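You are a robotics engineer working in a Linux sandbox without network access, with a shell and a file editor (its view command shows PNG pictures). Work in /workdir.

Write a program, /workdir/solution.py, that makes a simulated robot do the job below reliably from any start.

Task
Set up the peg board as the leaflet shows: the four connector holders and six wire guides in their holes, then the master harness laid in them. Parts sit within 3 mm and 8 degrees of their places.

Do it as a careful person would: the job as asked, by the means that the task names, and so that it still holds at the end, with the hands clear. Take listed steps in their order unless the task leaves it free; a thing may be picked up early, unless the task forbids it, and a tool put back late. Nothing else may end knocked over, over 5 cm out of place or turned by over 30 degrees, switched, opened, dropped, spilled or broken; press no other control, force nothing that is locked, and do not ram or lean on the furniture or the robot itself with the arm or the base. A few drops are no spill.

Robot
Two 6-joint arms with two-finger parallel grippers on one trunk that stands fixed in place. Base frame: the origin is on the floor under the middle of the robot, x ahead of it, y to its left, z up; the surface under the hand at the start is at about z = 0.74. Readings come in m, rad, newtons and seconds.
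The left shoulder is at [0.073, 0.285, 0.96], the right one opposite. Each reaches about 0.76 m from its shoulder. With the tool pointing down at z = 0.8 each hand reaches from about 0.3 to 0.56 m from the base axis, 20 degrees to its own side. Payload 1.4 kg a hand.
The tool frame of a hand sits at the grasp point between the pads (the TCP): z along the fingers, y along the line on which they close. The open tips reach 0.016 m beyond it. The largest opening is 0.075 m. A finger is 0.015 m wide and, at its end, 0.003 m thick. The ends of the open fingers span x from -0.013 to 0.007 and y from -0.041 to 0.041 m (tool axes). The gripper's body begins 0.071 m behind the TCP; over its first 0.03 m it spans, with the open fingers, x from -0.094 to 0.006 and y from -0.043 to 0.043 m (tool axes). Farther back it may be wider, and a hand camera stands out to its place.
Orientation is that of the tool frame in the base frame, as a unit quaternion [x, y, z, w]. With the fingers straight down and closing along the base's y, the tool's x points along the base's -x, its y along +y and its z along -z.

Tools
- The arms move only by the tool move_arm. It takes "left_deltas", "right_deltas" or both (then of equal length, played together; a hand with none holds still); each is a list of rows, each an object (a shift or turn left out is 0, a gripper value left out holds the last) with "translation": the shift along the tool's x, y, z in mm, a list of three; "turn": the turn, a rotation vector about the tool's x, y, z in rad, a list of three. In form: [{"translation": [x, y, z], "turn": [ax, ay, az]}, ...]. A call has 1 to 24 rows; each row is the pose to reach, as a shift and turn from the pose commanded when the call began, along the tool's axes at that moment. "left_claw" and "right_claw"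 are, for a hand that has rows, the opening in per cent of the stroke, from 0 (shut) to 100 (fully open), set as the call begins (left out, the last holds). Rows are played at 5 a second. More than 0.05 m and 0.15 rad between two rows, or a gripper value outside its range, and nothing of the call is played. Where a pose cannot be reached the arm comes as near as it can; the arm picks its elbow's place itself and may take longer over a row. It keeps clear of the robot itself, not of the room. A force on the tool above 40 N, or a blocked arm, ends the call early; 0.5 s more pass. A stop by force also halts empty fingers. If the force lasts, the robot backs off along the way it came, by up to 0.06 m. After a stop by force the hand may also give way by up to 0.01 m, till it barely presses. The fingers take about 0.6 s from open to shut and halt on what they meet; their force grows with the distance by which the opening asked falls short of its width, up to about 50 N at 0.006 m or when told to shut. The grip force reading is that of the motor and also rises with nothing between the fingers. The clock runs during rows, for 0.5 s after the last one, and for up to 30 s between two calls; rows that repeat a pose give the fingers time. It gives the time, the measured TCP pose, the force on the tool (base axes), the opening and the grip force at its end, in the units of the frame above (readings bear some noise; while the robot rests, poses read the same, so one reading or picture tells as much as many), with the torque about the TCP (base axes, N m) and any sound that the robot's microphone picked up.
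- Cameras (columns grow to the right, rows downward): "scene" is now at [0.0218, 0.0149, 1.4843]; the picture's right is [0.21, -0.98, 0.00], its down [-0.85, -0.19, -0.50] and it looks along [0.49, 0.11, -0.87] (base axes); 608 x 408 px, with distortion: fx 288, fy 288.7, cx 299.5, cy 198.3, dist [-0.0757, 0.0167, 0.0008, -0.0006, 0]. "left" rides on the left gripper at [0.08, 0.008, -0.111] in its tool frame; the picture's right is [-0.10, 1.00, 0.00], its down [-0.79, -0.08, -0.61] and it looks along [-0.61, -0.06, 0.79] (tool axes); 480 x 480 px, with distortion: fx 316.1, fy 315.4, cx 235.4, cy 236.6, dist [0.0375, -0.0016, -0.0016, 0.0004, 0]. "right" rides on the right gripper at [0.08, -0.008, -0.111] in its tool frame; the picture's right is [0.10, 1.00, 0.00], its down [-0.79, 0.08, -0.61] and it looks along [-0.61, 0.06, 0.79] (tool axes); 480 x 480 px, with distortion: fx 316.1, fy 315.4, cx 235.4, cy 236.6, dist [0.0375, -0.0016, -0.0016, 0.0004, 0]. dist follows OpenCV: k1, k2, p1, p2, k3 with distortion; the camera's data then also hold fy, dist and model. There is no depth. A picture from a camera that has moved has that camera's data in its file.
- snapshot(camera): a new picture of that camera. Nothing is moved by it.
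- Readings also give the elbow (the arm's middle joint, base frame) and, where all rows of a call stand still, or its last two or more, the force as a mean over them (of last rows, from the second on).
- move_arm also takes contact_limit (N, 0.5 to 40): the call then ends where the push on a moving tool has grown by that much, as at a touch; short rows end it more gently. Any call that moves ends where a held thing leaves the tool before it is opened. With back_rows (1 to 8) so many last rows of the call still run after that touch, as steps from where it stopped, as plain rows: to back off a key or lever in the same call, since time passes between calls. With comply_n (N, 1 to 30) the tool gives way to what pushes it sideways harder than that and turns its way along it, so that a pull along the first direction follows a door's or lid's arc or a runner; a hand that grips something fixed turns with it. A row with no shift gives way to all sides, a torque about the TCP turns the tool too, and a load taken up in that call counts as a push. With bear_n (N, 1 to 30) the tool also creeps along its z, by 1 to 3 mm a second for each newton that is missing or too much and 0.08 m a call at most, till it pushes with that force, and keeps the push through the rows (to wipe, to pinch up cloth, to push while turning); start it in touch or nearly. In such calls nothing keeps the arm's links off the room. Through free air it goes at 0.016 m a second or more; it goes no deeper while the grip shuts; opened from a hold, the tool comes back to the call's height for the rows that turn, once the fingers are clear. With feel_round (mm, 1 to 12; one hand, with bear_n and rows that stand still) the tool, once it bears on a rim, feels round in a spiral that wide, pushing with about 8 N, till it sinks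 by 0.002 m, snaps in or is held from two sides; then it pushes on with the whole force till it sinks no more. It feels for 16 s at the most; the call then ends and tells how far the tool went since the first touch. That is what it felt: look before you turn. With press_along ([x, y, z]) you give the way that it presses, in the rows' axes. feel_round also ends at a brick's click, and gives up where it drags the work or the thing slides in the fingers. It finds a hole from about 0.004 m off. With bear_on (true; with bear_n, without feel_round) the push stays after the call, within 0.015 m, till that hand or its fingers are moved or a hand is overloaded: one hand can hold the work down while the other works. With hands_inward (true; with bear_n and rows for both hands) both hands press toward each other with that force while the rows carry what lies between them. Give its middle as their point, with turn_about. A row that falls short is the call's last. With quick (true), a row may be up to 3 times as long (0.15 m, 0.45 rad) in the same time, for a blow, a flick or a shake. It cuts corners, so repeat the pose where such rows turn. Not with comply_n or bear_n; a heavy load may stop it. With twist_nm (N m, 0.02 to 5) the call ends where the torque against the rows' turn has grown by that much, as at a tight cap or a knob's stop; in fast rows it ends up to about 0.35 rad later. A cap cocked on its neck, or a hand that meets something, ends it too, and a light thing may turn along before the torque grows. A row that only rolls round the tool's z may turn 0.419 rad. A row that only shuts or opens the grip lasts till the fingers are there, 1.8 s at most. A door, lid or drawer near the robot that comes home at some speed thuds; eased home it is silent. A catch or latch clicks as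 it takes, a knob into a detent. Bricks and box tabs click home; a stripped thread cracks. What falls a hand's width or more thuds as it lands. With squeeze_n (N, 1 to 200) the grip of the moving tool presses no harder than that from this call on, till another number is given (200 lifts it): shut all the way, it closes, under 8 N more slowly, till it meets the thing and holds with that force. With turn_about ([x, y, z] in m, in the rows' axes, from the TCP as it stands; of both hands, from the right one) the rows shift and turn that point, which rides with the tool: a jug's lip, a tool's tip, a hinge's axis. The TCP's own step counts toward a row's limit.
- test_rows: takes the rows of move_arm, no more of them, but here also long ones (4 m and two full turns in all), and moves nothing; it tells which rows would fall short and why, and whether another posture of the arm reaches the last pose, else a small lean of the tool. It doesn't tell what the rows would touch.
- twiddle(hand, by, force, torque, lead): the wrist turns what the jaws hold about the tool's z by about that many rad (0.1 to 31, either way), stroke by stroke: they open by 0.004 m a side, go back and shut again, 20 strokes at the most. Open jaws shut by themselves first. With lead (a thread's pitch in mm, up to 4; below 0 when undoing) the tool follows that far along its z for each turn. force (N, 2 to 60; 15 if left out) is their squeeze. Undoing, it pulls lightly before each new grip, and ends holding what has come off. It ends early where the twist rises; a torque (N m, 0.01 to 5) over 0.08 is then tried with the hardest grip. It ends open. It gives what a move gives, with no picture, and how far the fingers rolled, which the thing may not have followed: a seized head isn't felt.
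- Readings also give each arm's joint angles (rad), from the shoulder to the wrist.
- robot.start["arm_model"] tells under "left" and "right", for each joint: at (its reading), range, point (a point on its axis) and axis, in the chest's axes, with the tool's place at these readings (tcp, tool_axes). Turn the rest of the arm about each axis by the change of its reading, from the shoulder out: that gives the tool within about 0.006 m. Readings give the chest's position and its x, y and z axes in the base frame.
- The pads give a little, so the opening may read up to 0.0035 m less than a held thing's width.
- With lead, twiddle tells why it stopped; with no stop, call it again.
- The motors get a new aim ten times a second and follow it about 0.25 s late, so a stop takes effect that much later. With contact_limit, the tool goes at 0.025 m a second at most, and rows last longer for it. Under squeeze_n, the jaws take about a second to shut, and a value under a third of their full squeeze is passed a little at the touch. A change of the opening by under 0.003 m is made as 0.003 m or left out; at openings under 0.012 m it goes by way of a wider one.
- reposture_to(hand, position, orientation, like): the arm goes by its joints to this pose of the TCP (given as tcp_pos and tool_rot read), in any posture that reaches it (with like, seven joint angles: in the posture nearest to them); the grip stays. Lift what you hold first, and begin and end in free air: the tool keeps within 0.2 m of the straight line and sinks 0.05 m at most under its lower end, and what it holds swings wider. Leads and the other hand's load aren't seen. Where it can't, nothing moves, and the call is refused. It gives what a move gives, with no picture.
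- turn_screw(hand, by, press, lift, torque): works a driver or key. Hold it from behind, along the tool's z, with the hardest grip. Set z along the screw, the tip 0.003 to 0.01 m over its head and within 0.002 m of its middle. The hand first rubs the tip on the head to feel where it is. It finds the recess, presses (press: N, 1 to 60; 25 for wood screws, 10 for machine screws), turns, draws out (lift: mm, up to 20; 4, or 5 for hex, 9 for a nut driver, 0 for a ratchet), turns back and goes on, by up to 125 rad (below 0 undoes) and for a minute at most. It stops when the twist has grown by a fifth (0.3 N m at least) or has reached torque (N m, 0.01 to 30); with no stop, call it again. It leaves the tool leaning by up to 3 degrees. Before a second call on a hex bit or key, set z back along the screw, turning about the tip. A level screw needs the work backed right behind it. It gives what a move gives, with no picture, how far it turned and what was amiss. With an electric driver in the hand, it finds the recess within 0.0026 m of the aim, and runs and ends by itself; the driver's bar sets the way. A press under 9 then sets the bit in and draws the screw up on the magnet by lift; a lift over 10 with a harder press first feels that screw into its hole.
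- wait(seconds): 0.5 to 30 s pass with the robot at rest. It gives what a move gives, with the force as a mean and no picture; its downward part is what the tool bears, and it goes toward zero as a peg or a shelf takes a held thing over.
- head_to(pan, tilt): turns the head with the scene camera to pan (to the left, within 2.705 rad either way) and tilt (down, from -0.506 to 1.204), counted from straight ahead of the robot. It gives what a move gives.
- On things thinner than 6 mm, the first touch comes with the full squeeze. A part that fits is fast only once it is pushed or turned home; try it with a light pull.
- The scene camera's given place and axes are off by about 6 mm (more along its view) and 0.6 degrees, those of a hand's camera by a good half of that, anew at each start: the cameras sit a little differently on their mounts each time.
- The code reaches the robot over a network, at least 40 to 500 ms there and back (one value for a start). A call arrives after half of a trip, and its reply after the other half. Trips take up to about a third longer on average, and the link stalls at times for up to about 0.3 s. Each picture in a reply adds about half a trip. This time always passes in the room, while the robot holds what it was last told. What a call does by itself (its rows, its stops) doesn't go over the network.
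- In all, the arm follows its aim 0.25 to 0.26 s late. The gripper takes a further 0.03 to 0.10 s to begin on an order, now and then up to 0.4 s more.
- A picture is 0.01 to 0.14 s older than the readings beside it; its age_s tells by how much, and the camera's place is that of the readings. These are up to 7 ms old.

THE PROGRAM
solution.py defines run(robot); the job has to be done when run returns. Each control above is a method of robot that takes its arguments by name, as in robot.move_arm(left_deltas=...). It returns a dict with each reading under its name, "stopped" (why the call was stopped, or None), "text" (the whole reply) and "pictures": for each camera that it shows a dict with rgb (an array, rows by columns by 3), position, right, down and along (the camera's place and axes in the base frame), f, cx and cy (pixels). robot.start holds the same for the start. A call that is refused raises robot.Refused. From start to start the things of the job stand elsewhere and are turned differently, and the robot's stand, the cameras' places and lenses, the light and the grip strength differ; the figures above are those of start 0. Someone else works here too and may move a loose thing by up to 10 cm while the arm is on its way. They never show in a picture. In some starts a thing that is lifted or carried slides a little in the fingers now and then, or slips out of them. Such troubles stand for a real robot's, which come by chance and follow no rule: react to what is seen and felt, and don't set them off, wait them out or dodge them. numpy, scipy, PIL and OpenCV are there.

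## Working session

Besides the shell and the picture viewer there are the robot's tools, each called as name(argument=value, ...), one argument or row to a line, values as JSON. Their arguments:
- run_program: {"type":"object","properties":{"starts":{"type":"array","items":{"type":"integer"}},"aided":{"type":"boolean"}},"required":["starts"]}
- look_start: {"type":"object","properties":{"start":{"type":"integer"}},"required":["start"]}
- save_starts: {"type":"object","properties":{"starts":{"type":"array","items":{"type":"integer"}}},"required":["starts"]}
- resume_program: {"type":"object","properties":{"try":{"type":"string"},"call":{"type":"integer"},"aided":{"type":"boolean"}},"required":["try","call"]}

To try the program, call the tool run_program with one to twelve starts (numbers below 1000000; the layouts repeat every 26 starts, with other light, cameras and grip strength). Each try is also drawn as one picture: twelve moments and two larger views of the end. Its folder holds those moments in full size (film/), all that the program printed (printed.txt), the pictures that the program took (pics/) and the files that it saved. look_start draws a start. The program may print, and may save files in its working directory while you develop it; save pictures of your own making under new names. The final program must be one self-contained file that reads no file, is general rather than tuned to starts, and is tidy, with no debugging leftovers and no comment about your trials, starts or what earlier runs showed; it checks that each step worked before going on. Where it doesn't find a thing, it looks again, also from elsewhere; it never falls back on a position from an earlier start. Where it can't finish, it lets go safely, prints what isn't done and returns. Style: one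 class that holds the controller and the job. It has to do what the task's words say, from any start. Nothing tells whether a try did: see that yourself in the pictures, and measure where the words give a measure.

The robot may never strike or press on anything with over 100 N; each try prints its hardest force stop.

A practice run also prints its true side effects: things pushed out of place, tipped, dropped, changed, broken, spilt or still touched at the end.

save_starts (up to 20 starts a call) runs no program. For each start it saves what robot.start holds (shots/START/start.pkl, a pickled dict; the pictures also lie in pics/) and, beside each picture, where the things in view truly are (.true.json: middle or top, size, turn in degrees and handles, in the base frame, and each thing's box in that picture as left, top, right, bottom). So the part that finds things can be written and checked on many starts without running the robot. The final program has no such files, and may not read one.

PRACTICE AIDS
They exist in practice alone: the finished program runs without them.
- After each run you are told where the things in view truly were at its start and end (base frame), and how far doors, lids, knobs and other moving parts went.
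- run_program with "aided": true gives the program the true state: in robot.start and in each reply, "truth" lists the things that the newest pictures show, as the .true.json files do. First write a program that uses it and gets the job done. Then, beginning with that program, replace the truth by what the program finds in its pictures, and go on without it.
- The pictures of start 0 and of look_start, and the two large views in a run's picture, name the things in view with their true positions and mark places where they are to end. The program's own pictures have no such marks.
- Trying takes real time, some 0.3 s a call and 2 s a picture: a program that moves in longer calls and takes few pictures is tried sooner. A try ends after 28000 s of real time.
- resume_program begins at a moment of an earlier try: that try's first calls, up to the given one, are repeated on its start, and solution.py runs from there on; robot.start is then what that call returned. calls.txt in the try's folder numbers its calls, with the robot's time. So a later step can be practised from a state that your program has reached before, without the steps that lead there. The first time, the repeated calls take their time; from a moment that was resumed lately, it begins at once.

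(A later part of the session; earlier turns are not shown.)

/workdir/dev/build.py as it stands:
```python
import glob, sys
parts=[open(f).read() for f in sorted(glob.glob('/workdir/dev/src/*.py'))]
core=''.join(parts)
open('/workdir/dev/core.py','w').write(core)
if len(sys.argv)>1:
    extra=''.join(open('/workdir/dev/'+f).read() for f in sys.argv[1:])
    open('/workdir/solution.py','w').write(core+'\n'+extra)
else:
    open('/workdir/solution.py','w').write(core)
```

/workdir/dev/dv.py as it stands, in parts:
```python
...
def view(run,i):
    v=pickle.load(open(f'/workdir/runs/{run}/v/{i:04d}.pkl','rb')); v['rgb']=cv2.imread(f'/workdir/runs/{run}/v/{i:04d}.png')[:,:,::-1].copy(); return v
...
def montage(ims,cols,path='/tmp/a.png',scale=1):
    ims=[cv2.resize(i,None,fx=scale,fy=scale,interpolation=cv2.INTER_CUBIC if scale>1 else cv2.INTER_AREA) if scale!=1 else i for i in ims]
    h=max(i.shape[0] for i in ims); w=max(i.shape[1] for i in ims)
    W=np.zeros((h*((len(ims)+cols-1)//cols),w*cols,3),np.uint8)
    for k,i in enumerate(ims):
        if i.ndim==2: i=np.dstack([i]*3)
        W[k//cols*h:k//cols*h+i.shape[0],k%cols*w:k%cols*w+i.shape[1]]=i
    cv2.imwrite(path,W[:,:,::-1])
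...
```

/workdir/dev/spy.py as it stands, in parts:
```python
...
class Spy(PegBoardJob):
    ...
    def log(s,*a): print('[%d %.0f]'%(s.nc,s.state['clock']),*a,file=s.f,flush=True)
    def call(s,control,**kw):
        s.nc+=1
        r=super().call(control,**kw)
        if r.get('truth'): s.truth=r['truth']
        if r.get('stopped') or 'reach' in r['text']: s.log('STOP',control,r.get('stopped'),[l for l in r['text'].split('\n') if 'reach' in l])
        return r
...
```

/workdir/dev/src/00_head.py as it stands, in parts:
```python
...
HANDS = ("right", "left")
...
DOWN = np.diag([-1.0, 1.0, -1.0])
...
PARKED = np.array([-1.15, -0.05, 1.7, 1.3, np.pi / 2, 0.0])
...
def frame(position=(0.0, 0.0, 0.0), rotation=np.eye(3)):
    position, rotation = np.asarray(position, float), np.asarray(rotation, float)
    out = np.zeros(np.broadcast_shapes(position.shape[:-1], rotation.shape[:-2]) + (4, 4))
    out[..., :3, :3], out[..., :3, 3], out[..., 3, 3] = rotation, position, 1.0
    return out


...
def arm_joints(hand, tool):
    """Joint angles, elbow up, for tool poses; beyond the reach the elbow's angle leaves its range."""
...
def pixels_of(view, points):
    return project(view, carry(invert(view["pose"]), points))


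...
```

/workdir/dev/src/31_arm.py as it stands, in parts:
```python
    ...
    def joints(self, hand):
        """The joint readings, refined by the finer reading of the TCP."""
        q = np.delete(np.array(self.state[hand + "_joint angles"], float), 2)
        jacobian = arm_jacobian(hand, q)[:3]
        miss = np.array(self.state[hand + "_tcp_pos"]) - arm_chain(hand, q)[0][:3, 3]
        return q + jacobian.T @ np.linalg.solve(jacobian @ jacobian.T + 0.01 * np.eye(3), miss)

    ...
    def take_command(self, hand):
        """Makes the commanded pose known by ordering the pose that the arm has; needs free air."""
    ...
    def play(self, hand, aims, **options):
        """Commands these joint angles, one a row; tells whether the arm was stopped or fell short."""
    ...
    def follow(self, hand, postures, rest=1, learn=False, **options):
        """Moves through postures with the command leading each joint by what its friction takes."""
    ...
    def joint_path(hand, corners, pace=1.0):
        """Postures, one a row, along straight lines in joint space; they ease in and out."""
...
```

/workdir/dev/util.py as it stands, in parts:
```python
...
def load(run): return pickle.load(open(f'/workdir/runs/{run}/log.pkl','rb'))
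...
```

run_program(
  starts=[11,13,8],
  aided=true,
)

```text
start 11: the program ran to its end; ended at 346 s after 209 calls; force stops 0; side effects: none; picture: runs/008_start11/film.png
truly, at the start (base frame, m): wire guide middle [0.452, -0.5, 0.768], turned 167.0 degrees; wire guide middle [0.237, -0.261, 0.768], turned -165.0 degrees; wire guide middle [0.449, -0.244, 0.768], turned 131.0 degrees; wire guide middle [0.477, -0.48, 0.748], turned -56.0 degrees; wire guide middle [0.603, -0.145, 0.768], turned -13.0 degrees; wire guide middle [0.24, -0.477, 0.768], turned -61.0 degrees; connector holder middle [0.379, -0.466, 0.757], turned 13.0 degrees; connector holder middle [0.351, -0.244, 0.758], turned 92.0 degrees; connector holder middle [0.576, -0.218, 0.761], turned -116.0 degrees; connector holder middle [0.502, -0.246, 0.758], turned -86.0 degrees; master harness middle [0.419, 0.344, 0.748], turned 113.0 degrees; peg stand middle [0.43, -0.35, 0.75], turned -91.0 degrees
truly, at the end (base frame, m): wire guide middle [0.237, -0.261, 0.768], turned -165.0 degrees; wire guide middle [0.603, -0.145, 0.768], turned -13.0 degrees; wire guide middle [0.24, -0.477, 0.768], turned -61.0 degrees; connector holder middle [0.351, -0.244, 0.758], turned 92.0 degrees; connector holder middle [0.576, -0.218, 0.761], turned -116.0 degrees; connector holder middle [0.502, -0.246, 0.758], turned -86.0 degrees; master harness middle [0.419, 0.344, 0.748], turned 113.0 degrees; peg stand middle [0.43, -0.35, 0.75], turned -91.0 degrees; leaflet middle [0.752, -0.026, 0.873], turned -94.0 degrees

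start 13: the program ran to its end; ended at 404 s after 259 calls; force stops 0; side effects: none; picture: runs/008_start13/film.png
truly, at the start (base frame, m): wire guide middle [0.609, -0.228, 0.768], turned 142.0 degrees; wire guide middle [0.425, -0.282, 0.755], turned -90.0 degrees; wire guide middle [0.597, -0.073, 0.768], turned -150.0 degrees; wire guide middle [0.645, -0.404, 0.768], turned -5.0 degrees; wire guide middle [0.358, -0.288, 0.768], turned -177.0 degrees; wire guide middle [0.464, -0.498, 0.768], turned -57.0 degrees; connector holder middle [0.375, -0.516, 0.761], turned -156.0 degrees; connector holder middle [0.626, -0.343, 0.758], turned 7.0 degrees; connector holder middle [0.267, -0.226, 0.757], turned 67.0 degrees; connector holder middle [0.313, -0.511, 0.761], turned -69.0 degrees; master harness middle [0.447, 0.27, 0.748], turned 179.0 degrees; peg stand middle [0.435, -0.38, 0.75], turned -90.0 degrees
truly, at the end (base frame, m): wire guide middle [0.609, -0.228, 0.768], turned 142.0 degrees; wire guide middle [0.425, -0.282, 0.755], turned -90.0 degrees; wire guide middle [0.597, -0.073, 0.768], turned -150.0 degrees; wire guide middle [0.358, -0.288, 0.768], turned -177.0 degrees; connector holder middle [0.267, -0.226, 0.757], turned 67.0 degrees; connector holder middle [0.313, -0.511, 0.761], turned -69.0 degrees; master harness middle [0.447, 0.27, 0.748], turned 179.0 degrees; parts bin middle [0.34, 0.675, 0.777], turned -178.0 degrees; peg stand middle [0.435, -0.38, 0.75], turned -90.0 degrees; leaflet middle [0.772, -0.005, 0.873], turned -85.0 degrees

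start 8: the program ran to its end; ended at 407 s after 258 calls; force stops 0; side effects: none; picture: runs/008_start8/film.png
truly, at the start (base frame, m): wire guide middle [0.245, -0.227, 0.748], turned 172.0 degrees; wire guide middle [0.652, -0.39, 0.768], turned 179.0 degrees; wire guide middle [0.618, -0.316, 0.768], turned -21.0 degrees; wire guide middle [0.447, -0.612, 0.768], turned -69.0 degrees; wire guide middle [0.373, -0.371, 0.768], turned 6.0 degrees; connector holder middle [0.254, -0.419, 0.757], turned -25.0 degrees; connector holder middle [0.272, -0.336, 0.761], turned 102.0 degrees; connector holder middle [0.723, -0.474, 0.761], turned 146.0 degrees; connector holder middle [0.538, -0.373, 0.761], turned -178.0 degrees; master harness middle [0.422, 0.218, 0.748], turned -40.0 degrees; peg stand middle [0.435, -0.48, 0.75], turned -90.0 degrees
truly, at the end (base frame, m): wire guide middle [0.245, -0.227, 0.748], turned 172.0 degrees; wire guide middle [0.652, -0.39, 0.768], turned 179.0 degrees; wire guide middle [0.618, -0.316, 0.768], turned -21.0 degrees; wire guide middle [0.373, -0.371, 0.768], turned 6.0 degrees; connector holder middle [0.254, -0.419, 0.757], turned -25.0 degrees; connector holder middle [0.272, -0.336, 0.761], turned 102.0 degrees; connector holder middle [0.723, -0.474, 0.761], turned 146.0 degrees; connector holder middle [0.538, -0.373, 0.761], turned -178.0 degrees; master harness middle [0.422, 0.218, 0.748], turned -40.0 degrees; parts bin middle [0.34, 0.575, 0.777], turned -178.0 degrees; peg stand middle [0.435, -0.48, 0.75], turned -90.0 degrees; leaflet middle [0.793, -0.073, 0.873], turned -94.0 degrees
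```

```bash
cd /workdir; grep -n "lean\|lowest\|tips" runs/008_start1[13]/log.txt | cut -c1-150; grep -A14 "lean 90 0 \|lean 90 45\|lean 0 20" runs/008_start11/log.txt | cut -c1-220
```

```text
runs/008_start11/log.txt:18:[30 55] tips True
runs/008_start11/log.txt:39:[72 133] tips True
runs/008_start11/log.txt:63:[111 210] lean 90 0 room 0.4421509987188889 0.4867374123951311
runs/008_start11/log.txt:76:[124 227] lowest model point over board mm -0.8854160265401312
runs/008_start11/log.txt:77:[125 229] lean 90 30 room 0.6858309877465003 0.7238193063576237
runs/008_start11/log.txt:90:[138 246] lowest model point over board mm -0.963259182531484
runs/008_start11/log.txt:91:[139 248] lean 90 45 room 0.7621600052353144 0.7888940009703551
runs/008_start11/log.txt:104:[152 265] lowest model point over board mm -1.4527785093393364
runs/008_start11/log.txt:105:[153 267] lean 90 55 room 0.8320815867719776 0.8337480368412015
runs/008_start11/log.txt:118:[166 283] lowest model point over board mm -3.3059038118559148
runs/008_start11/log.txt:119:[167 286] lean 90 62 room 0.7430617994926215 0.7448937973146006
runs/008_start11/log.txt:132:[180 302] lowest model point over board mm -2.40678939696215
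runs/008_start11/log.txt:133:[181 304] lean 90 -25 room 0.15141010203177863 0.3102868384592641
runs/008_start11/log.txt:146:[194 322] lowest model point over board mm -0.9408154351999709
runs/008_start11/log.txt:147:[195 325] lean 90 -35 room -0.06015211363035733 0.08239762232367354
runs/008_start11/log.txt:148:[195 325] lean 90 -42 room -0.2572440077583382 -0.12136247334703776
runs/008_start11/log.txt:149:[195 325] lean 90 -50 room -1.035 -1.035
runs/008_start11/log.txt:150:[195 325] lean 0 20 room 0.6321032824879687 0.6739582210616357
runs/008_start11/log.txt:163:[208 344] lowest model point over board mm -0.676375093311421
runs/008_start13/log.txt:17:[27 46] tips True
runs/008_start13/log.txt:39:[71 129] tips True
runs/008_start13/log.txt:80:[147 261] lean 90 0 room 0.4738562315774502 0.5181580498577387
runs/008_start13/log.txt:93:[160 278] lowest model point over board mm -0.5982860246119825
runs/008_start13/log.txt:94:[161 280] lean 90 30 room 0.6763172002699271 0.7158033770469359
runs/008_start13/log.txt:107:[174 296] lowest model point over board mm -0.963615329559353
runs/008_start13/log.txt:108:[175 298] lean 90 45 room 0.7446897237549239 0.7737104087886397
runs/008_start13/log.txt:121:[188 313] lowest model point over board mm -1.1676232645194684
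runs/008_start13/log.txt:122:[189 315] lean 90 55 room 0.7157314796424742 0.7163585222835867
runs/008_start13/log.txt:135:[202 330] lowest model point over board mm -2.3111356619325285
runs/008_start13/log.txt:136:[203 332] lean 90 62 room 0.6105684932389537 0.6112358572690064
runs/008_start13/log.txt:149:[216 346] lowest model point over board mm -2.6262958495590905
runs/008_start13/log.txt:150:[217 348] lean 90 -25 room 0.28347335037351207 0.4461948148272741
runs/008_start13/log.txt:163:[230 366] lowest model point over board mm -0.93218317194943
runs/008_start13/log.txt:164:[231 368] lean 90 -35 room 0.10504820475131882 0.25039592008564227
runs/008_start13/log.txt:177:[244 383] lowest model point over board mm -1.1610117128150188
runs/008_start13/log.txt:178:[245 385] lean 90 -42 room -0.05822673744847351 0.08002679252572764
runs/008_start13/log.txt:179:[245 385] lean 90 -50 room -0.2985585152850503 -0.15973157368077318
runs/008_start13/log.txt:180:[245 385] lean 0 20 room 0.6555653446703731 0.6980831285589506
runs/008_start13/log.txt:193:[258 402] lowest model point over board mm -0.7644107758896235
[111 210] lean 90 0 room 0.4421509987188889 0.4867374123951311
[113 214] z0.030 err mm [-2.62  1.53 -2.35] dq [  9.6   0.6  11.2 -12.1   4.8   0.7] lead [[5, 15, 3, 11, 11, 9], [-15, -16, -14, 1, -16, -9]] [0.2, 0.1, 1.7]
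[114 216] z0.016 err mm [-2.38  2.1   0.61] dq [ 3.2 -1.3 -0.2  1.4  0.9  2.2] lead [[5, 17, 3, 11, 11, 9], [-15, -16, -14, 0, -17, -9]] [-0.6, 0.1, 1.5]
[115 217] z0.009 err mm [-1.01  0.14 -1.12] dq [ 0.1 -0.5  5.3 -5.2 -4.5  2. ] lead [[5, 17, -2, 11, 11, 9], [-15, -16, -14, 5, -12, -9]] [-0.9, 0.2, 2.8]
[116 218] z0.005 err mm [0.56 0.3  0.73] dq [-0.3 -2.6  1.2 -2.6  4.6  1.9] lead [[5, 20, -2, 11, 6, 9], [-15, -16, -17, 6, -12, -9]] [-2.3, -0.9, 2.2]
[117 220] z0.005 err mm [ 0.06 -0.1  -0.24] dq [-0.3  0.7 -0.2  0.4 -0.8  2. ] lead [[5, 19, -2, 11, 6, 9], [-15, -16, -17, 6, -11, -9]] [-3.0, -3.6, 1.5]
[118 221] z0.005 err mm [0.54 0.06 0.29] dq [-0.9 -0.8 -0.5 -1.   0.5  1.9] lead [[5, 19, -2, 11, 6, 9], [-15, -15, -17, 6, -11, -9]] [-1.2, -1.1, -1.9]
[119 221] view 50 right True holes 9 pred err mm [-0.2 -0.2 -0.8] deg 0.17
[120 223] z0.002 err mm [-1.49  0.71 -1.99] dq [ 9.2  6.2 -1.9 -0.3 -1.5  2.3] lead [[-2, 13, 0, 11, 6, 9], [-15, -15, -17, 6, -11, -13]] [-1.2, -0.8, 2.0]
[121 224] z-0.001 err mm [0.1  2.07 0.56] dq [-0.3  1.1 -5.3  0.1  2.1  0.2] lead [[5, 19, 5, 11, 6, 9], [-15, -15, -17, 5, -11, -9]] [0.2, 0.3, 2.0]
[122 225] z-0.004 err mm [0.22 2.16 3.18] dq [ 1.6 -3.8 -7.5  6.6  0.5  0.8] lead [[5, 23, 5, 11, 6, 9], [-15, -15, -17, -1, -11, -9]] [0.7, 3.7, 5.9]
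[123 227] z-0.007 err mm [0.17 2.11 5.99] dq [  3.   -9.  -10.   14.7   0.6   0.6] lead [[5, 28, 10, 11, 6, 9], [-15, -15, -17, -7, -11, -9]] [0.5, 3.3, 7.8]
[124 227] view 51 right True holes 9 pred err mm [-0.3 -0.1  0.8] deg 0.10
[124 227] lowest model point over board mm -0.8854160265401312
[125 229] lean 90 30 room 0.6858309877465003 0.7238193063576237
--
[139 248] lean 90 45 room 0.7621600052353144 0.7888940009703551
[141 252] z0.030 err mm [ 0.19 -0.46  0.89] dq [-2.6  1.  -5.  11.1 -5.9 -7.3] lead [[-2, 13, 2, 11, 1, 14], [-12, -21, -18, -6, -23, -9]] [-0.8, -0.9, 1.5]
[142 254] z0.016 err mm [1.42 0.49 0.21] dq [ 3.   4.6 -9.4  7.3 -2.5 -0.8] lead [[-2, 8, 11, 11, 4, 15], [-12, -21, -18, -13, -23, -9]] [0.8, -0.3, 2.4]
[143 255] z0.009 err mm [-0.58  0.08  1.1 ] dq [-0.3 -3.5  2.3 -0.4 -2.3  1.8] lead [[-2, 12, 9, 11, 6, 15], [-12, -21, -18, -13, -23, -9]] [0.1, -0.4, 2.1]
[144 256] z0.005 err mm [-1.72 -0.99 -2.66] dq [  2.1   1.9  10.7 -12.8   3.9   3.6] lead [[-2, 10, 9, 11, 2, 15], [-12, -21, -18, -1, -23, -9]] [0.5, -0.5, 1.8]
[145 258] z0.005 err mm [0.51 1.44 0.26] dq [ 0.7  0.4  0.4 -8.1 -0.2  1.6] lead [[-2, 10, 9, 19, 2, 15], [-13, -21, -18, -1, -23, -11]] [-0.9, -1.2, -1.9]
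[146 259] z0.005 err mm [0.52 1.62 0.58] dq [-0.4  0.4 -0.4 -7.  -0.5 -0.6] lead [[-2, 10, 9, 26, 2, 15], [-12, -22, -18, -1, -22, -10]] [1.2, -0.2, -2.2]
[147 259] view 54 right True holes 10 pred err mm [-0.3  0.1 -0.2] deg 0.11
[148 261] z0.002 err mm [-2.09 -0.72 -1.09] dq [ 2.4 -1.1  9.1 -6.4 -1.3 -5.8] lead [[-2, 11, 0, 26, 2, 15], [-15, -22, -18, 6, -22, -10]] [0.4, 0.1, 2.3]
[149 262] z-0.001 err mm [-1.99 -0.47  0.02] dq [ 1.4 -3.3  4.7  1.4 -1.4  1.5] lead [[-2, 13, 9, 26, 5, 13], [-14, -22, -22, -2, -22, -10]] [-2.5, -3.9, 2.6]
[150 263] z-0.004 err mm [-1.93 -0.41  2.85] dq [  0.8 -11.1   3.7  10.   -1.    1.4] lead [[-2, 21, 9, 26, 3, 15], [-13, -22, -24, -11, -22, -10]] [-3.9, -4.3, 4.3]
[151 265] z-0.007 err mm [-2.01 -0.14  5.43] dq [ -1.5 -16.5   0.2  19.5  -7.8   3.3] lead [[-2, 22, 9, 26, 12, 15], [-11, -22, -18, -13, -22, -10]] [-5.6, -4.9, 7.3]
[152 265] view 55 right True holes 10 pred err mm [0.1 0.2 0.8] deg 0.22
[152 265] lowest model point over board mm -1.4527785093393364
[153 267] lean 90 55 room 0.8320815867719776 0.8337480368412015
--
[195 325] lean 0 20 room 0.6321032824879687 0.6739582210616357
[197 331] z0.030 err mm [0.25 2.71 0.32] dq [ 4.1  1.4  0.6 -9.4  1.8 -0. ] lead [[-2, 9, 2, 23, 4, 7], [-15, -23, -19, 5, -16, -14]] [0.3, 1.1, 2.4]
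[198 332] z0.016 err mm [-0.34 -1.43  1.2 ] dq [-1.6 -7.1  6.9 -0.9  0.4 -0.7] lead [[-2, 16, -5, 23, 4, 7], [-13, -23, -19, 6, -16, -14]] [-0.2, 0.3, 1.9]
[199 334] z0.009 err mm [ 0.8  -0.05 -0.78] dq [ 4.4 -0.3  4.9 -9.9  0.6 -1.1] lead [[-2, 17, -7, 23, 4, 7], [-13, -23, -19, 6, -16, -14]] [-0.3, -0.1, 2.5]
[200 335] z0.005 err mm [-0.22 -1.08 -3.07] dq [-1.   7.8  0.  -2.1  0.2 -1.1] lead [[-1, 9, -7, 23, 4, 7], [-13, -23, -19, 6, -16, -14]] [-2.0, -1.8, 1.2]
[201 336] z0.005 err mm [-0.75  0.26 -2.36] dq [ 2.5  5.1  0.4 -3.6  2.5 -1.2] lead [[-2, 9, -7, 28, 4, 7], [-13, -28, -19, 6, -16, -14]] [0.2, -0.2, -2.7]
[202 338] z0.005 err mm [-1.16  0.26 -2.3 ] dq [-3.1  5.6  0.2 -1.6 -3.7 -1.2] lead [[-2, 9, -7, 30, 4, 7], [-10, -33, -19, 6, -12, -14]] [0.9, 1.0, -3.0]
[203 338] view 62 right True holes 10 pred err mm [-0.5 -0.  -0.7] deg 0.09
[204 340] z0.002 err mm [-0.25  1.13  0.76] dq [ 2.1 -0.2 -3.1  1.7  0.1 -1.6] lead [[-2, 9, -2, 30, 4, 7], [-13, -33, -19, 4, -12, -14]] [1.7, 3.2, -1.9]
[205 341] z-0.001 err mm [0.68 1.97 2.64] dq [ 2.6 -4.9 -1.6 -1.3  0.5 -2. ] lead [[-2, 14, -5, 30, 4, 7], [-14, -33, -19, 6, -12, -14]] [-1.3, -0.6, 1.2]
[206 342] z-0.004 err mm [1.33 2.66 4.05] dq [ 1.9 -7.3 -4.6  0.8 -0.  -2. ] lead [[-2, 16, 0, 30, 4, 11], [-13, -33, -19, 5, -12, -14]] [-0.6, -0.1, 2.1]
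[207 344] z-0.007 err mm [1.29 2.56 6.4 ] dq [  1.3 -13.4  -5.5   7.3   0.1  -2.1] lead [[-2, 21, -1, 30, 4, 11], [-12, -33, -19, -2, -12, -14]] [-0.7, 0.6, 6.2]
[208 344] view 63 right True holes 11 pred err mm [-0.1  0.1  0.2] deg 0.14
[208 344] lowest model point over board mm -0.676375093311421
```

```bash
cd /workdir/dev; cat > exp3.py <<'EOF'
def run(robot):
    s=Spy(robot); h='right'
    def go(h,q): s.follow(h,s.joint_path(h,[s.joints(h),q]),rest=2)
    for g in HANDS: s.take_command(g); go(g,PARKED)
    q0=arm_joints(h,frame([0.42,-0.1,0.9],DOWN)); go(h,q0)
    mode=os.getcwd()[-1]; D=[]
    def put(aims,tag):
        s.play(h,np.array(aims)); D.append((tag,np.array(aims[-1]),s.joints(h),np.delete(s.state[h+'_joint angles'],2),s.state['clock'],s.state[h+'_contact_force']))
    a=q0.copy()
    if mode=='1':
        for js in([0,3],[1,4],[2,5]):
            for st,n in((1.5,40),(5,14)):
                for sg in(1,-1):
                    for i in range(n):
                        a=a.copy(); a[js]+=sg*st*1e-3; put([a],(js[0],st,sg))
    if mode=='2':
        for js in([0,3],[1,4],[2,5]):
            for st,n in((3,24),):
                for sg in(1,-1):
                    for i in range(n):
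                        a=a.copy(); a[js]+=sg*st*1e-3; put([a],(js[0],st,sg))
                        s.call('wait',seconds=1.5); D.append(((js[0],'w',sg),a,s.joints(h),np.delete(s.state[h+'_joint angles'],2),s.state['clock'],s.state[h+'_contact_force']))
    if mode=='3':
        for js in([0,3],[1,4],[2,5]):
            for st,rows in((10,10),(10,3),(20,10),(20,3),(40,3)):
                for sg in(1,-1):
                    for i in range(8 if st<40 else 4):
                        b=a.copy(); b[js]+=sg*st*1e-3; put(list(np.linspace(a,b,rows+1)[1:])+[b],(js[0],(st,rows),sg)); a=b
    pickle.dump(D,open('D.pkl','wb'))
EOF
python3 build.py spy.py exp3.py
```

```text
(no output)
```

run_program(
  starts=[1,2,3],
)

```text
start 1: the program ran to its end; ended at 332 s after 330 calls; force stops 0; side effects: none; picture: runs/009_start1/film.png
truly, at the start (base frame, m): wire guide middle [0.443, -0.335, 0.756], turned 90.0 degrees; wire guide middle [0.207, -0.194, 0.768], turned 163.0 degrees; wire guide middle [0.573, -0.269, 0.768], turned 143.0 degrees; wire guide middle [0.249, -0.562, 0.768], turned -99.0 degrees; wire guide middle [0.586, -0.331, 0.768], turned -70.0 degrees; wire guide middle [0.525, -0.328, 0.768], turned 68.0 degrees; connector holder middle [0.323, -0.554, 0.761], turned 5.0 degrees; connector holder middle [0.539, -0.103, 0.757], turned 68.0 degrees; connector holder middle [0.552, -0.174, 0.761], turned 11.0 degrees; connector holder middle [0.287, -0.322, 0.758], turned -99.0 degrees; master harness middle [0.474, 0.271, 0.748], turned -112.0 degrees; peg stand middle [0.385, -0.43, 0.75], turned -90.0 degrees
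truly, at the end (base frame, m): wire guide middle [0.443, -0.335, 0.756], turned 90.0 degrees; wire guide middle [0.207, -0.194, 0.768], turned 163.0 degrees; wire guide middle [0.573, -0.269, 0.768], turned 143.0 degrees; wire guide middle [0.249, -0.562, 0.768], turned -99.0 degrees; wire guide middle [0.586, -0.331, 0.768], turned -70.0 degrees; wire guide middle [0.525, -0.328, 0.768], turned 68.0 degrees; connector holder middle [0.323, -0.554, 0.761], turned 5.0 degrees; connector holder middle [0.539, -0.103, 0.757], turned 68.0 degrees; connector holder middle [0.552, -0.174, 0.761], turned 11.0 degrees; connector holder middle [0.287, -0.322, 0.758], turned -99.0 degrees; master harness middle [0.474, 0.271, 0.748], turned -112.0 degrees; parts bin middle [0.29, 0.625, 0.777], turned -178.0 degrees; leaflet middle [0.736, -0.24, 0.873], turned -95.0 degrees; peg stand middle [0.385, -0.43, 0.75], turned -90.0 degrees

start 2: the program ran to its end; ended at 430 s after 293 calls; force stops 0; side effects: none; picture: runs/009_start2/film.png
truly, at the start (base frame, m): wire guide middle [0.611, -0.243, 0.768], turned -104.0 degrees; wire guide middle [0.455, -0.28, 0.768], turned -125.0 degrees; wire guide middle [0.635, -0.153, 0.768], turned 99.0 degrees; wire guide middle [0.46, -0.543, 0.768], turned -85.0 degrees; wire guide middle [0.428, -0.563, 0.754], turned -159.0 degrees; wire guide middle [0.583, -0.515, 0.768], turned 18.0 degrees; connector holder middle [0.396, -0.489, 0.758], turned -92.0 degrees; connector holder middle [0.612, -0.073, 0.761], turned -134.0 degrees; connector holder middle [0.613, -0.385, 0.761], turned -26.0 degrees; connector holder middle [0.253, -0.251, 0.758], turned -172.0 degrees; master harness middle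 [0.439, 0.288, 0.748], turned 97.0 degrees; wire spool middle [0.32, -0.785, 0.77], turned 0.0 degrees; parts bin middle [0.34, 0.675, 0.777], turned -178.0 degrees; peg stand middle [0.435, -0.38, 0.75], turned -90.0 degrees
truly, at the end (base frame, m): wire guide middle [0.611, -0.243, 0.768], turned -104.0 degrees; wire guide middle [0.455, -0.28, 0.768], turned -125.0 degrees; wire guide middle [0.635, -0.153, 0.768], turned 99.0 degrees; connector holder middle [0.612, -0.073, 0.761], turned -134.0 degrees; connector holder middle [0.613, -0.385, 0.761], turned -26.0 degrees; connector holder middle [0.253, -0.251, 0.758], turned -172.0 degrees; master harness middle [0.439, 0.288, 0.748], turned 97.0 degrees; peg stand middle [0.435, -0.38, 0.75], turned -90.0 degrees; parts bin middle [0.34, 0.675, 0.777], turned -178.0 degrees; leaflet middle [0.779, -0.13, 0.873], turned -87.0 degrees

start 3: the program ran to its end; ended at 472 s after 222 calls; force stops 0; side effects: none; picture: runs/009_start3/film.png
truly, at the start (base frame, m): wire guide middle [0.602, -0.292, 0.768], turned 117.0 degrees; wire guide middle [0.258, -0.431, 0.768], turned -10.0 degrees; wire guide middle [0.316, -0.594, 0.768], turned -12.0 degrees; wire guide middle [0.276, -0.367, 0.768], turned 93.0 degrees; wire guide middle [0.514, -0.598, 0.768], turned 37.0 degrees; wire guide middle [0.278, -0.284, 0.768], turned 7.0 degrees; connector holder middle [0.532, -0.376, 0.758], turned -93.0 degrees; connector holder middle [0.608, -0.207, 0.761], turned 165.0 degrees; connector holder middle [0.703, -0.47, 0.761], turned 54.0 degrees; connector holder middle [0.26, -0.208, 0.758], turned 164.0 degrees; master harness middle [0.488, 0.219, 0.748], turned 105.0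 degrees; peg stand middle [0.435, -0.48, 0.75], turned -90.0 degrees
truly, at the end (base frame, m): wire guide middle [0.602, -0.292, 0.768], turned 117.0 degrees; wire guide middle [0.316, -0.594, 0.768], turned -12.0 degrees; wire guide middle [0.514, -0.598, 0.768], turned 37.0 degrees; wire guide middle [0.278, -0.284, 0.768], turned 7.0 degrees; connector holder middle [0.532, -0.376, 0.758], turned -93.0 degrees; connector holder middle [0.608, -0.207, 0.761], turned 165.0 degrees; connector holder middle [0.26, -0.208, 0.758], turned 164.0 degrees; master harness middle [0.488, 0.219, 0.748], turned 105.0 degrees; parts bin middle [0.34, 0.575, 0.777], turned -178.0 degrees; leaflet middle [0.781, -0.155, 0.873], turned -82.0 degrees; peg stand middle [0.435, -0.48, 0.75], turned -90.0 degrees
```

```bash
cd /workdir/dev; python3 -c "import matplotlib" 2>&1; cat > plot.py <<'EOF'
import numpy as np, cv2
def plot(series,w=600,h=260,title=''):
    im=np.full((h,w,3),255,np.uint8); X=np.concatenate([s[0] for s in series]); Y=np.concatenate([s[1] for s in series])
    x0,x1,y0,y1=X.min(),X.max()+1e-9,Y.min(),Y.max()+1e-9
    f=lambda x,y:(int(35+(x-x0)/(x1-x0)*(w-45)),int(h-15-(y-y0)/(y1-y0)*(h-35)))
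    st=10**np.floor(np.log10((y1-y0)/2)); st*=5 if (y1-y0)/st>12 else 1
    for y in np.arange(np.ceil(y0/st)*st,y1,st): cv2.line(im,f(x0,y),f(x1,y),(220,220,220)); cv2.putText(im,'%g'%round(y,6),(0,f(x0,y)[1]+4),0,.35,(0,0,0))
    for s,c in zip(series,[(200,0,0),(0,130,0),(0,0,220),(150,100,0),(150,0,150),(0,150,150)]*5):
        P=[f(x,y) for x,y in zip(s[0],s[1])]; cv2.polylines(im,[np.array(P,np.int32)],False,c,1,cv2.LINE_AA)
        for p in P: cv2.circle(im,p,1,c,-1)
    cv2.putText(im,title,(40,12),0,.45,(0,0,0)); return im
EOF
python3 -c "
from dv import *; from plot import plot
ims=[]
for j in range(6):
  for m in '123':
    D=pickle.load(open(f'/workdir/runs/009_start{m}/D.pkl','rb')); D=[d for d in D if d[0][0]==j%3]
    a=np.array([d[1][j] for d in D])*1000; q=np.array([d[2][j] for d in D])*1000; n=np.arange(len(D))
    ims.append(plot([(n,a-q)],title=f'J{j+1} mode {m}: cmd-q'))
montage(ims,3)
"
```

```text
Traceback (most recent call last):
  File "<string>", line 1, in <module>
    import matplotlib
ModuleNotFoundError: No module named 'matplotlib'
```

View /tmp/a.png

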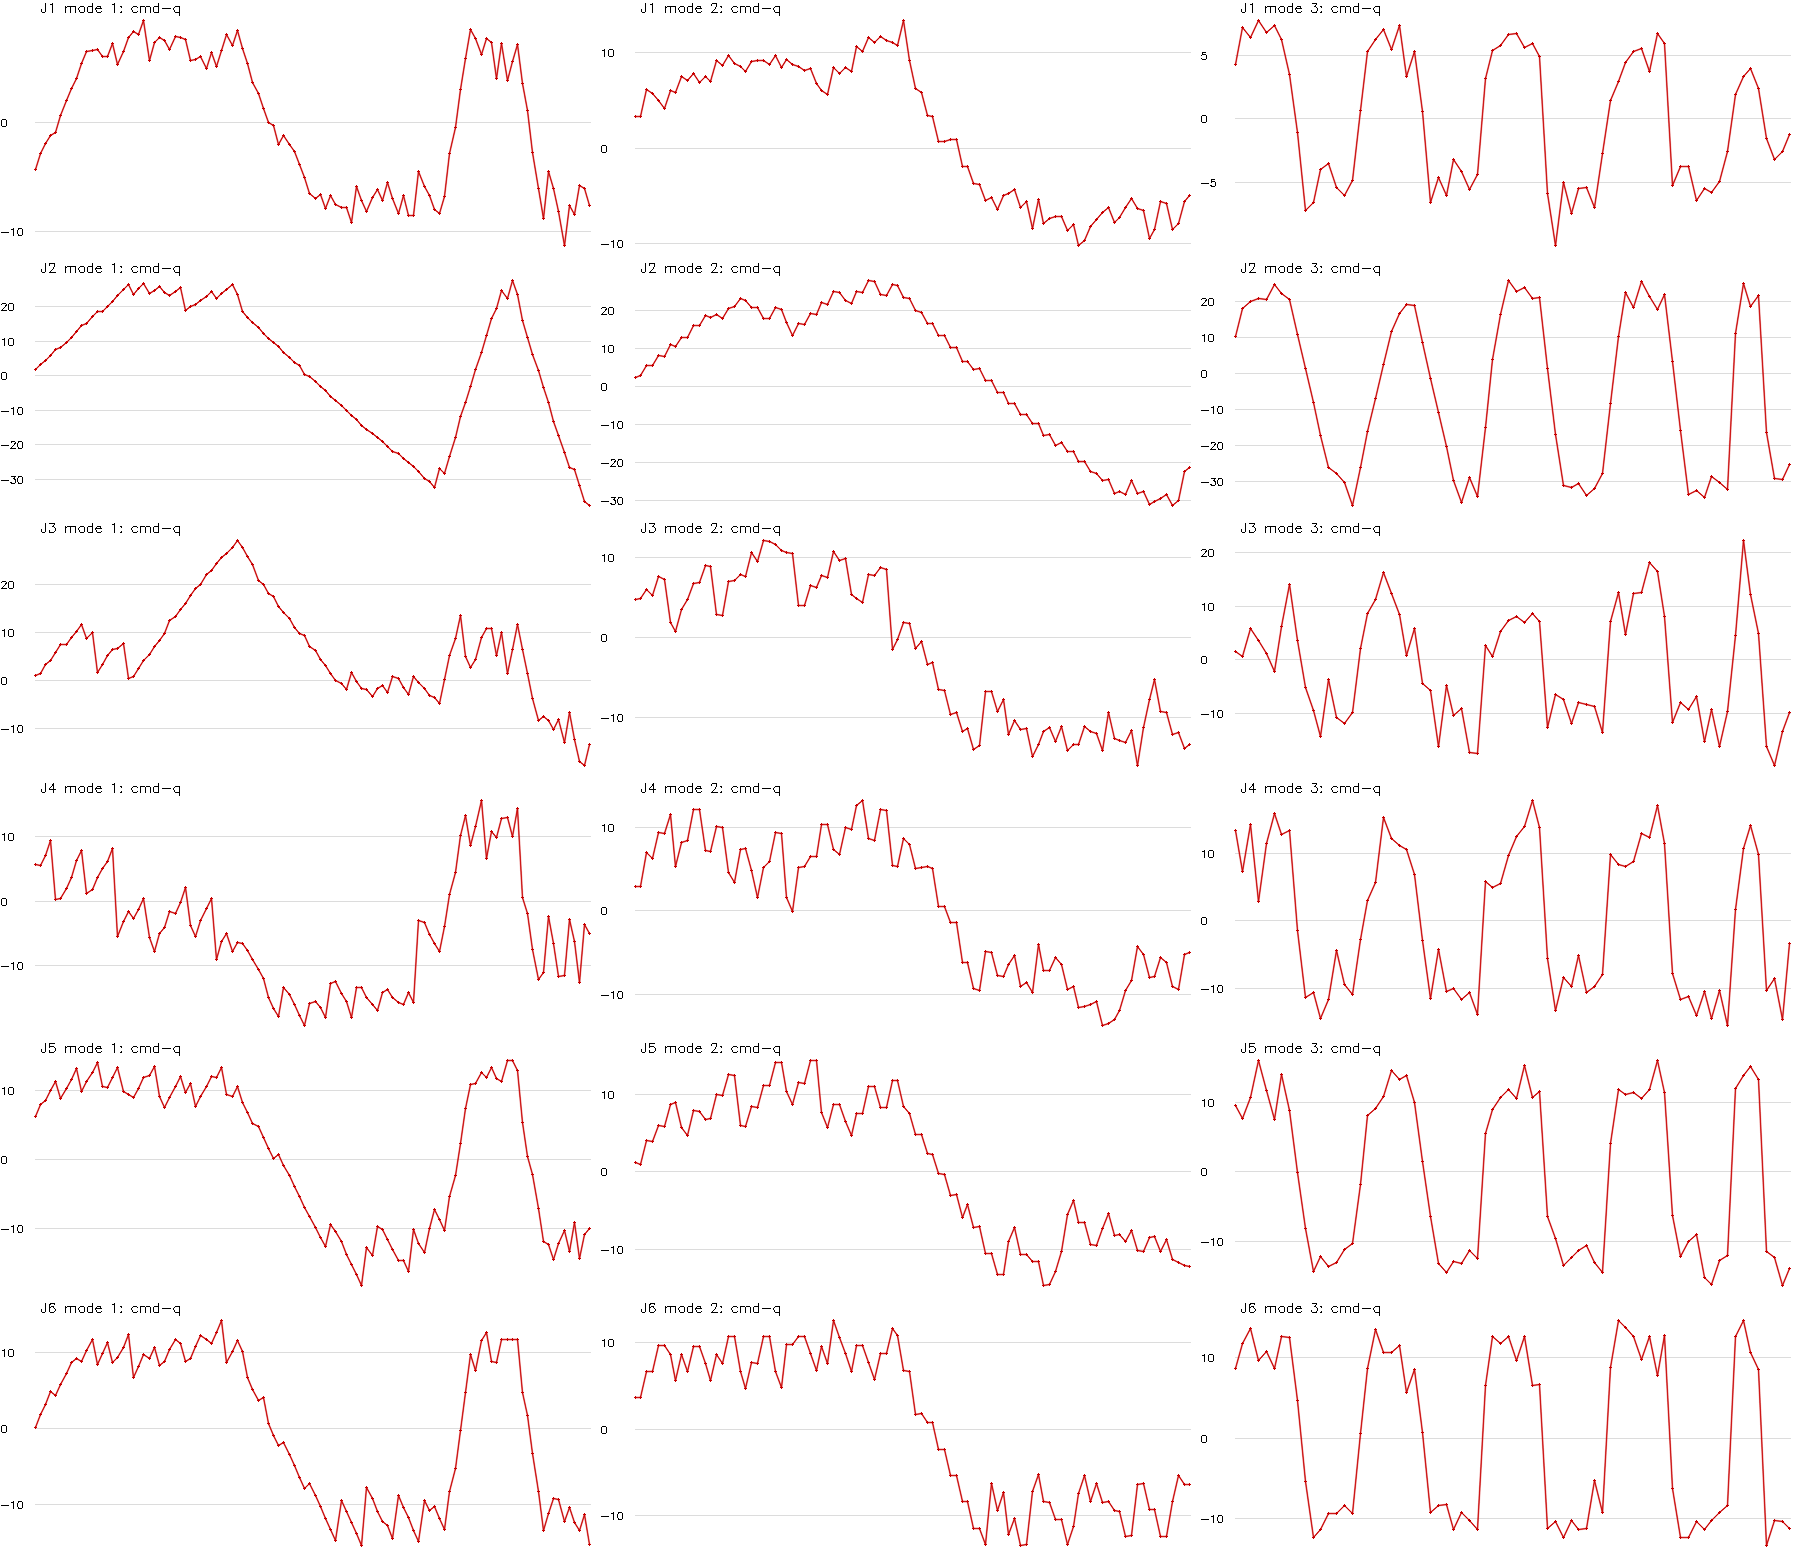

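```bash
cd /workdir/dev; sed -n 8,12p ../runs/009_start1/calls.txt | cut -c1-400; python3 -c "
from dv import *; from plot import plot
ims=[]
for j in range(6):
  for m in '13':
    D=pickle.load(open(f'/workdir/runs/009_start{m}/D.pkl','rb'))
    a=np.array([d[1][j] for d in D])*1000; q=np.array([d[2][j] for d in D])*1000; n=np.arange(len(D))
    ims.append(plot([(n,a-q),(n,(q-q[0])/4)],w=900,h=220,title=f'J{j+1} mode {m}: cmd-q (red), q/4 (green)'))
montage(ims,2)
"
```

```text
8 17.8 s move_arm
9 18.7 s move_arm
10 19.7 s move_arm
11 20.7 s move_arm
12 21.6 s move_arm
```

View /tmp/a.png

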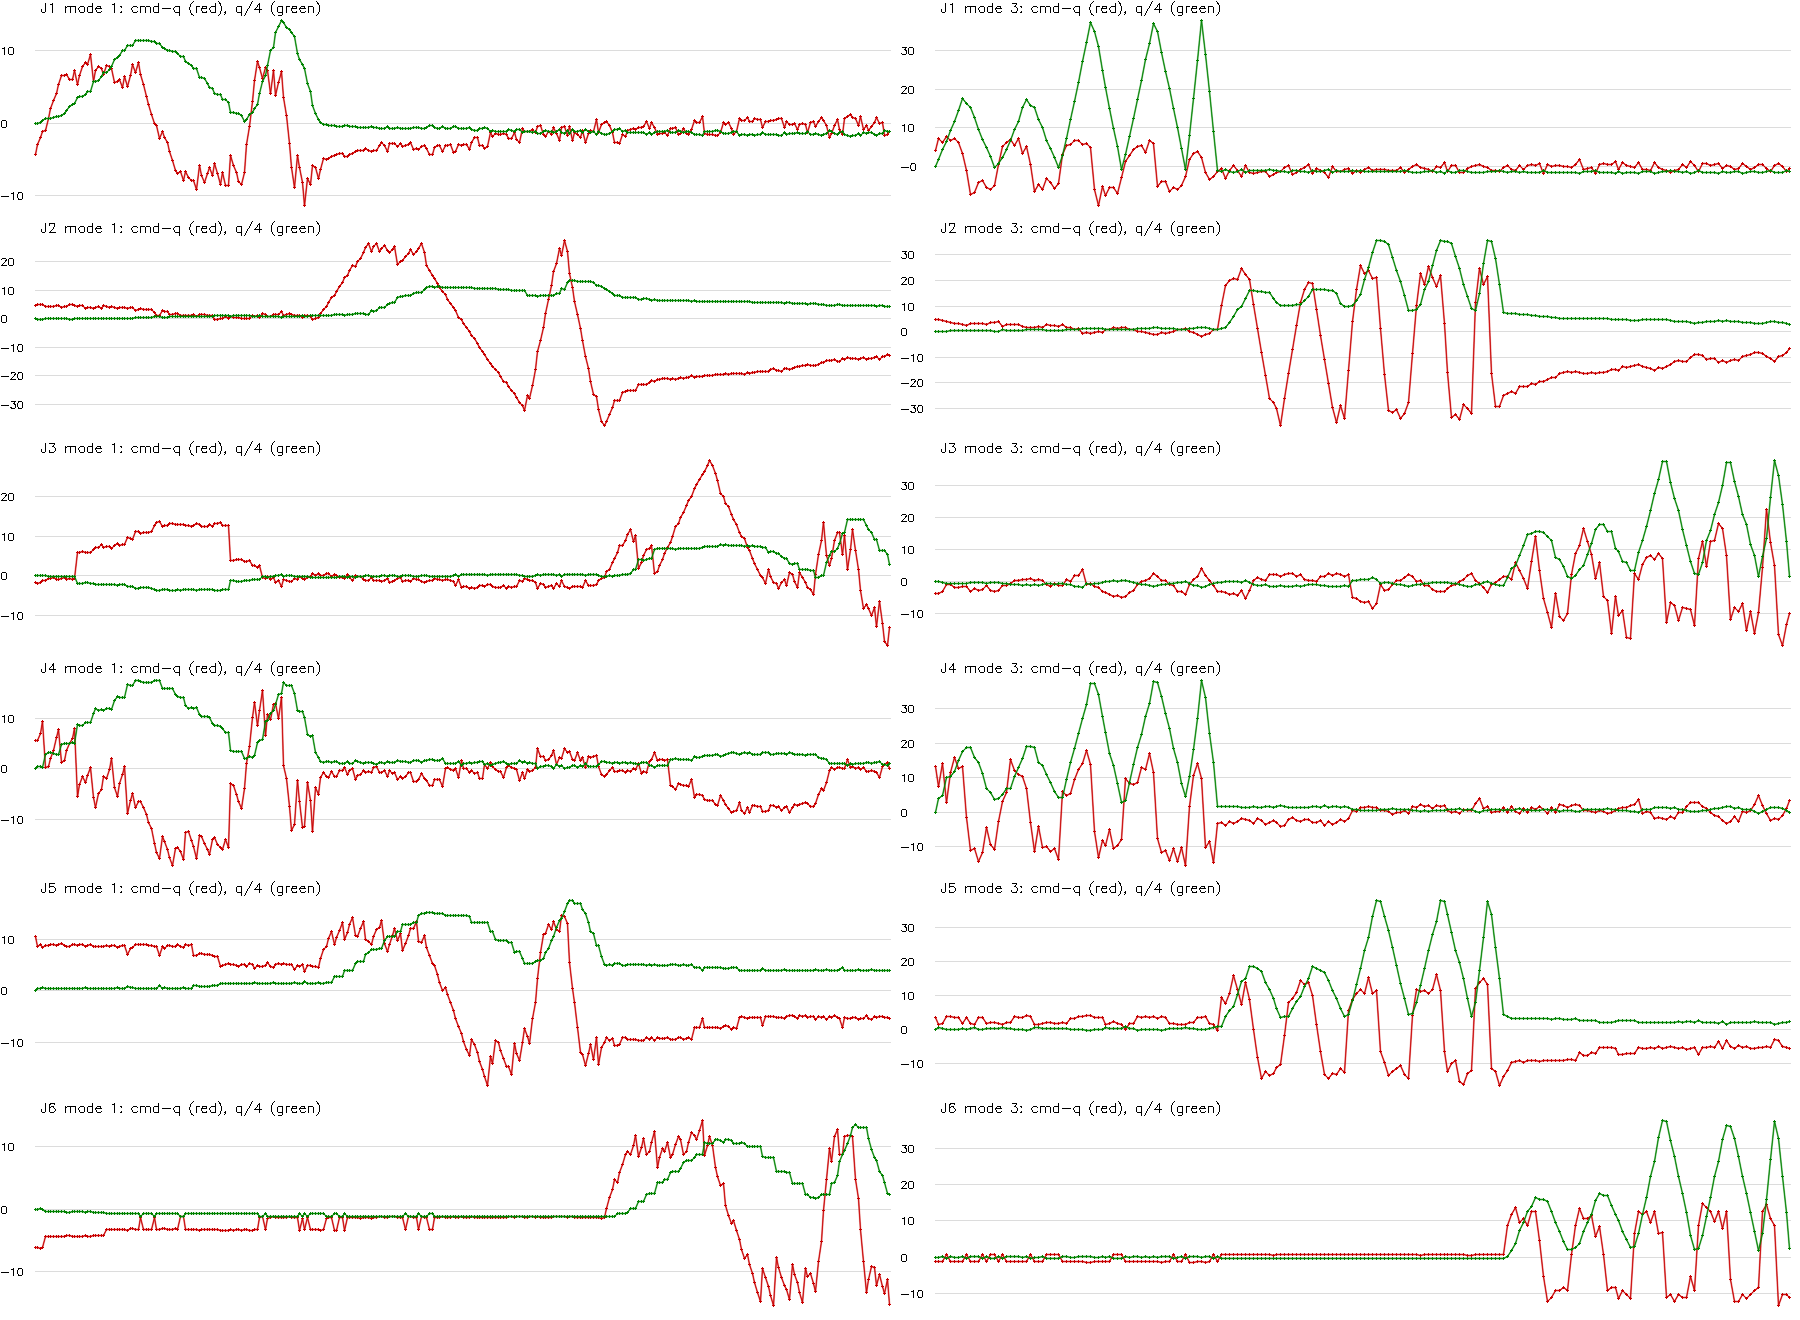

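```bash
cd /workdir/dev; cat > t3.py <<'EOF'
from dv import *
import re,ast,sys
def orbits(run):
    out=[];off=None
    for l in open(f'/workdir/runs/{run}/log.txt'):
        if ' off ' in l: off=np.array([float(x) for x in re.findall(r'-?\d+\.\d*',l.split('off')[1])])
        if ' thing ' in l: out.append((ast.literal_eval(l.split('thing')[1].strip()),[]))
        if ' lean ' in l: break
        m=re.search(r'view (\d+) (\w+)',l)
        if m and out and (m[2]=='left')==('harness' in out[-1][0]['name']): out[-1][1].append(int(m[1]))
    return out,off
if __name__=='__main__':
  ims=[]
  for run in('008_start11','008_start13','008_start8'):
    O,off=orbits(run)
    for t,ids in O[1:]:
        print(run,t,ids)
        for i in ids[::max(1,len(ids)//5)][:5]:
            v=view(run,i); c=pixels_of(v,np.array([t['centre']])+off)[0].astype(int)
            ims.append(cv2.getRectSubPix(v['rgb'],(130,130),tuple(map(float,c)))[::-1,::-1].copy())
  montage(ims,8,scale=1.9)
EOF
python3 t3.py
```

```text
008_start11 {'name': 'wire guide', 'centre': [0.477, -0.48, 0.748], 'size': [0.016, 0.028, 0.056], 'yaw': -56.0, 'tilt': 90, 'foot_top_z': [0.74, 0.756]} []
008_start11 {'name': 'wire guide', 'centre': [0.24, -0.477, 0.768], 'size': [0.016, 0.028, 0.056], 'yaw': -61.0, 'tilt': 0, 'foot_top_z': [0.74, 0.796]} [32, 33, 34, 35, 36, 37, 38, 39]
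008_start11 {'name': 'connector holder', 'centre': [0.379, -0.466, 0.757], 'size': [0.036, 0.034, 0.042], 'yaw': 13.0, 'tilt': 90, 'foot_top_z': [0.74, 0.774]} [40, 41, 42, 43, 44]
008_start11 {'name': 'connector holder', 'centre': [0.502, -0.246, 0.758], 'size': [0.036, 0.034, 0.042], 'yaw': -86.0, 'tilt': 90, 'foot_top_z': [0.74, 0.776]} [45, 46, 47, 48, 49]
008_start13 {'name': 'wire guide', 'centre': [0.425, -0.282, 0.755], 'size': [0.016, 0.028, 0.056], 'yaw': -90.0, 'tilt': 66, 'foot_top_z': [0.735, 0.775]} [32, 33, 34, 35, 36, 37]
008_start13 {'name': 'wire guide', 'centre': [0.464, -0.498, 0.768], 'size': [0.016, 0.028, 0.056], 'yaw': -57.0, 'tilt': 0, 'foot_top_z': [0.74, 0.796]} [38, 39, 40, 41, 42, 43, 44, 45, 46, 47, 48, 49, 50]
008_start13 {'name': 'connector holder', 'centre': [0.375, -0.516, 0.761], 'size': [0.036, 0.034, 0.042], 'yaw': -156.0, 'tilt': 0, 'foot_top_z': [0.74, 0.782]} [51, 52, 53, 54, 55, 56, 57, 58, 59]
008_start13 {'name': 'connector holder', 'centre': [0.313, -0.511, 0.761], 'size': [0.036, 0.034, 0.042], 'yaw': -69.0, 'tilt': 0, 'foot_top_z': [0.74, 0.782]} [60, 61, 62, 63, 64, 65, 66, 67]
008_start8 {'name': 'wire guide', 'centre': [0.447, -0.612, 0.768], 'size': [0.016, 0.028, 0.056], 'yaw': -69.0, 'tilt': 0, 'foot_top_z': [0.74, 0.796]} [30, 31, 32, 33, 34]
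008_start8 {'name': 'wire guide', 'centre': [0.373, -0.371, 0.768], 'size': [0.016, 0.028, 0.056], 'yaw': 6.0, 'tilt': 0, 'foot_top_z': [0.74, 0.796]} [35, 36, 37, 38, 39, 40, 41, 42, 43, 44]
008_start8 {'name': 'connector holder', 'centre': [0.538, -0.373, 0.761], 'size': [0.036, 0.034, 0.042], 'yaw': -178.0, 'tilt': 0, 'foot_top_z': [0.74, 0.782]} [45, 46, 47, 48, 49, 50, 51, 52, 53]
```

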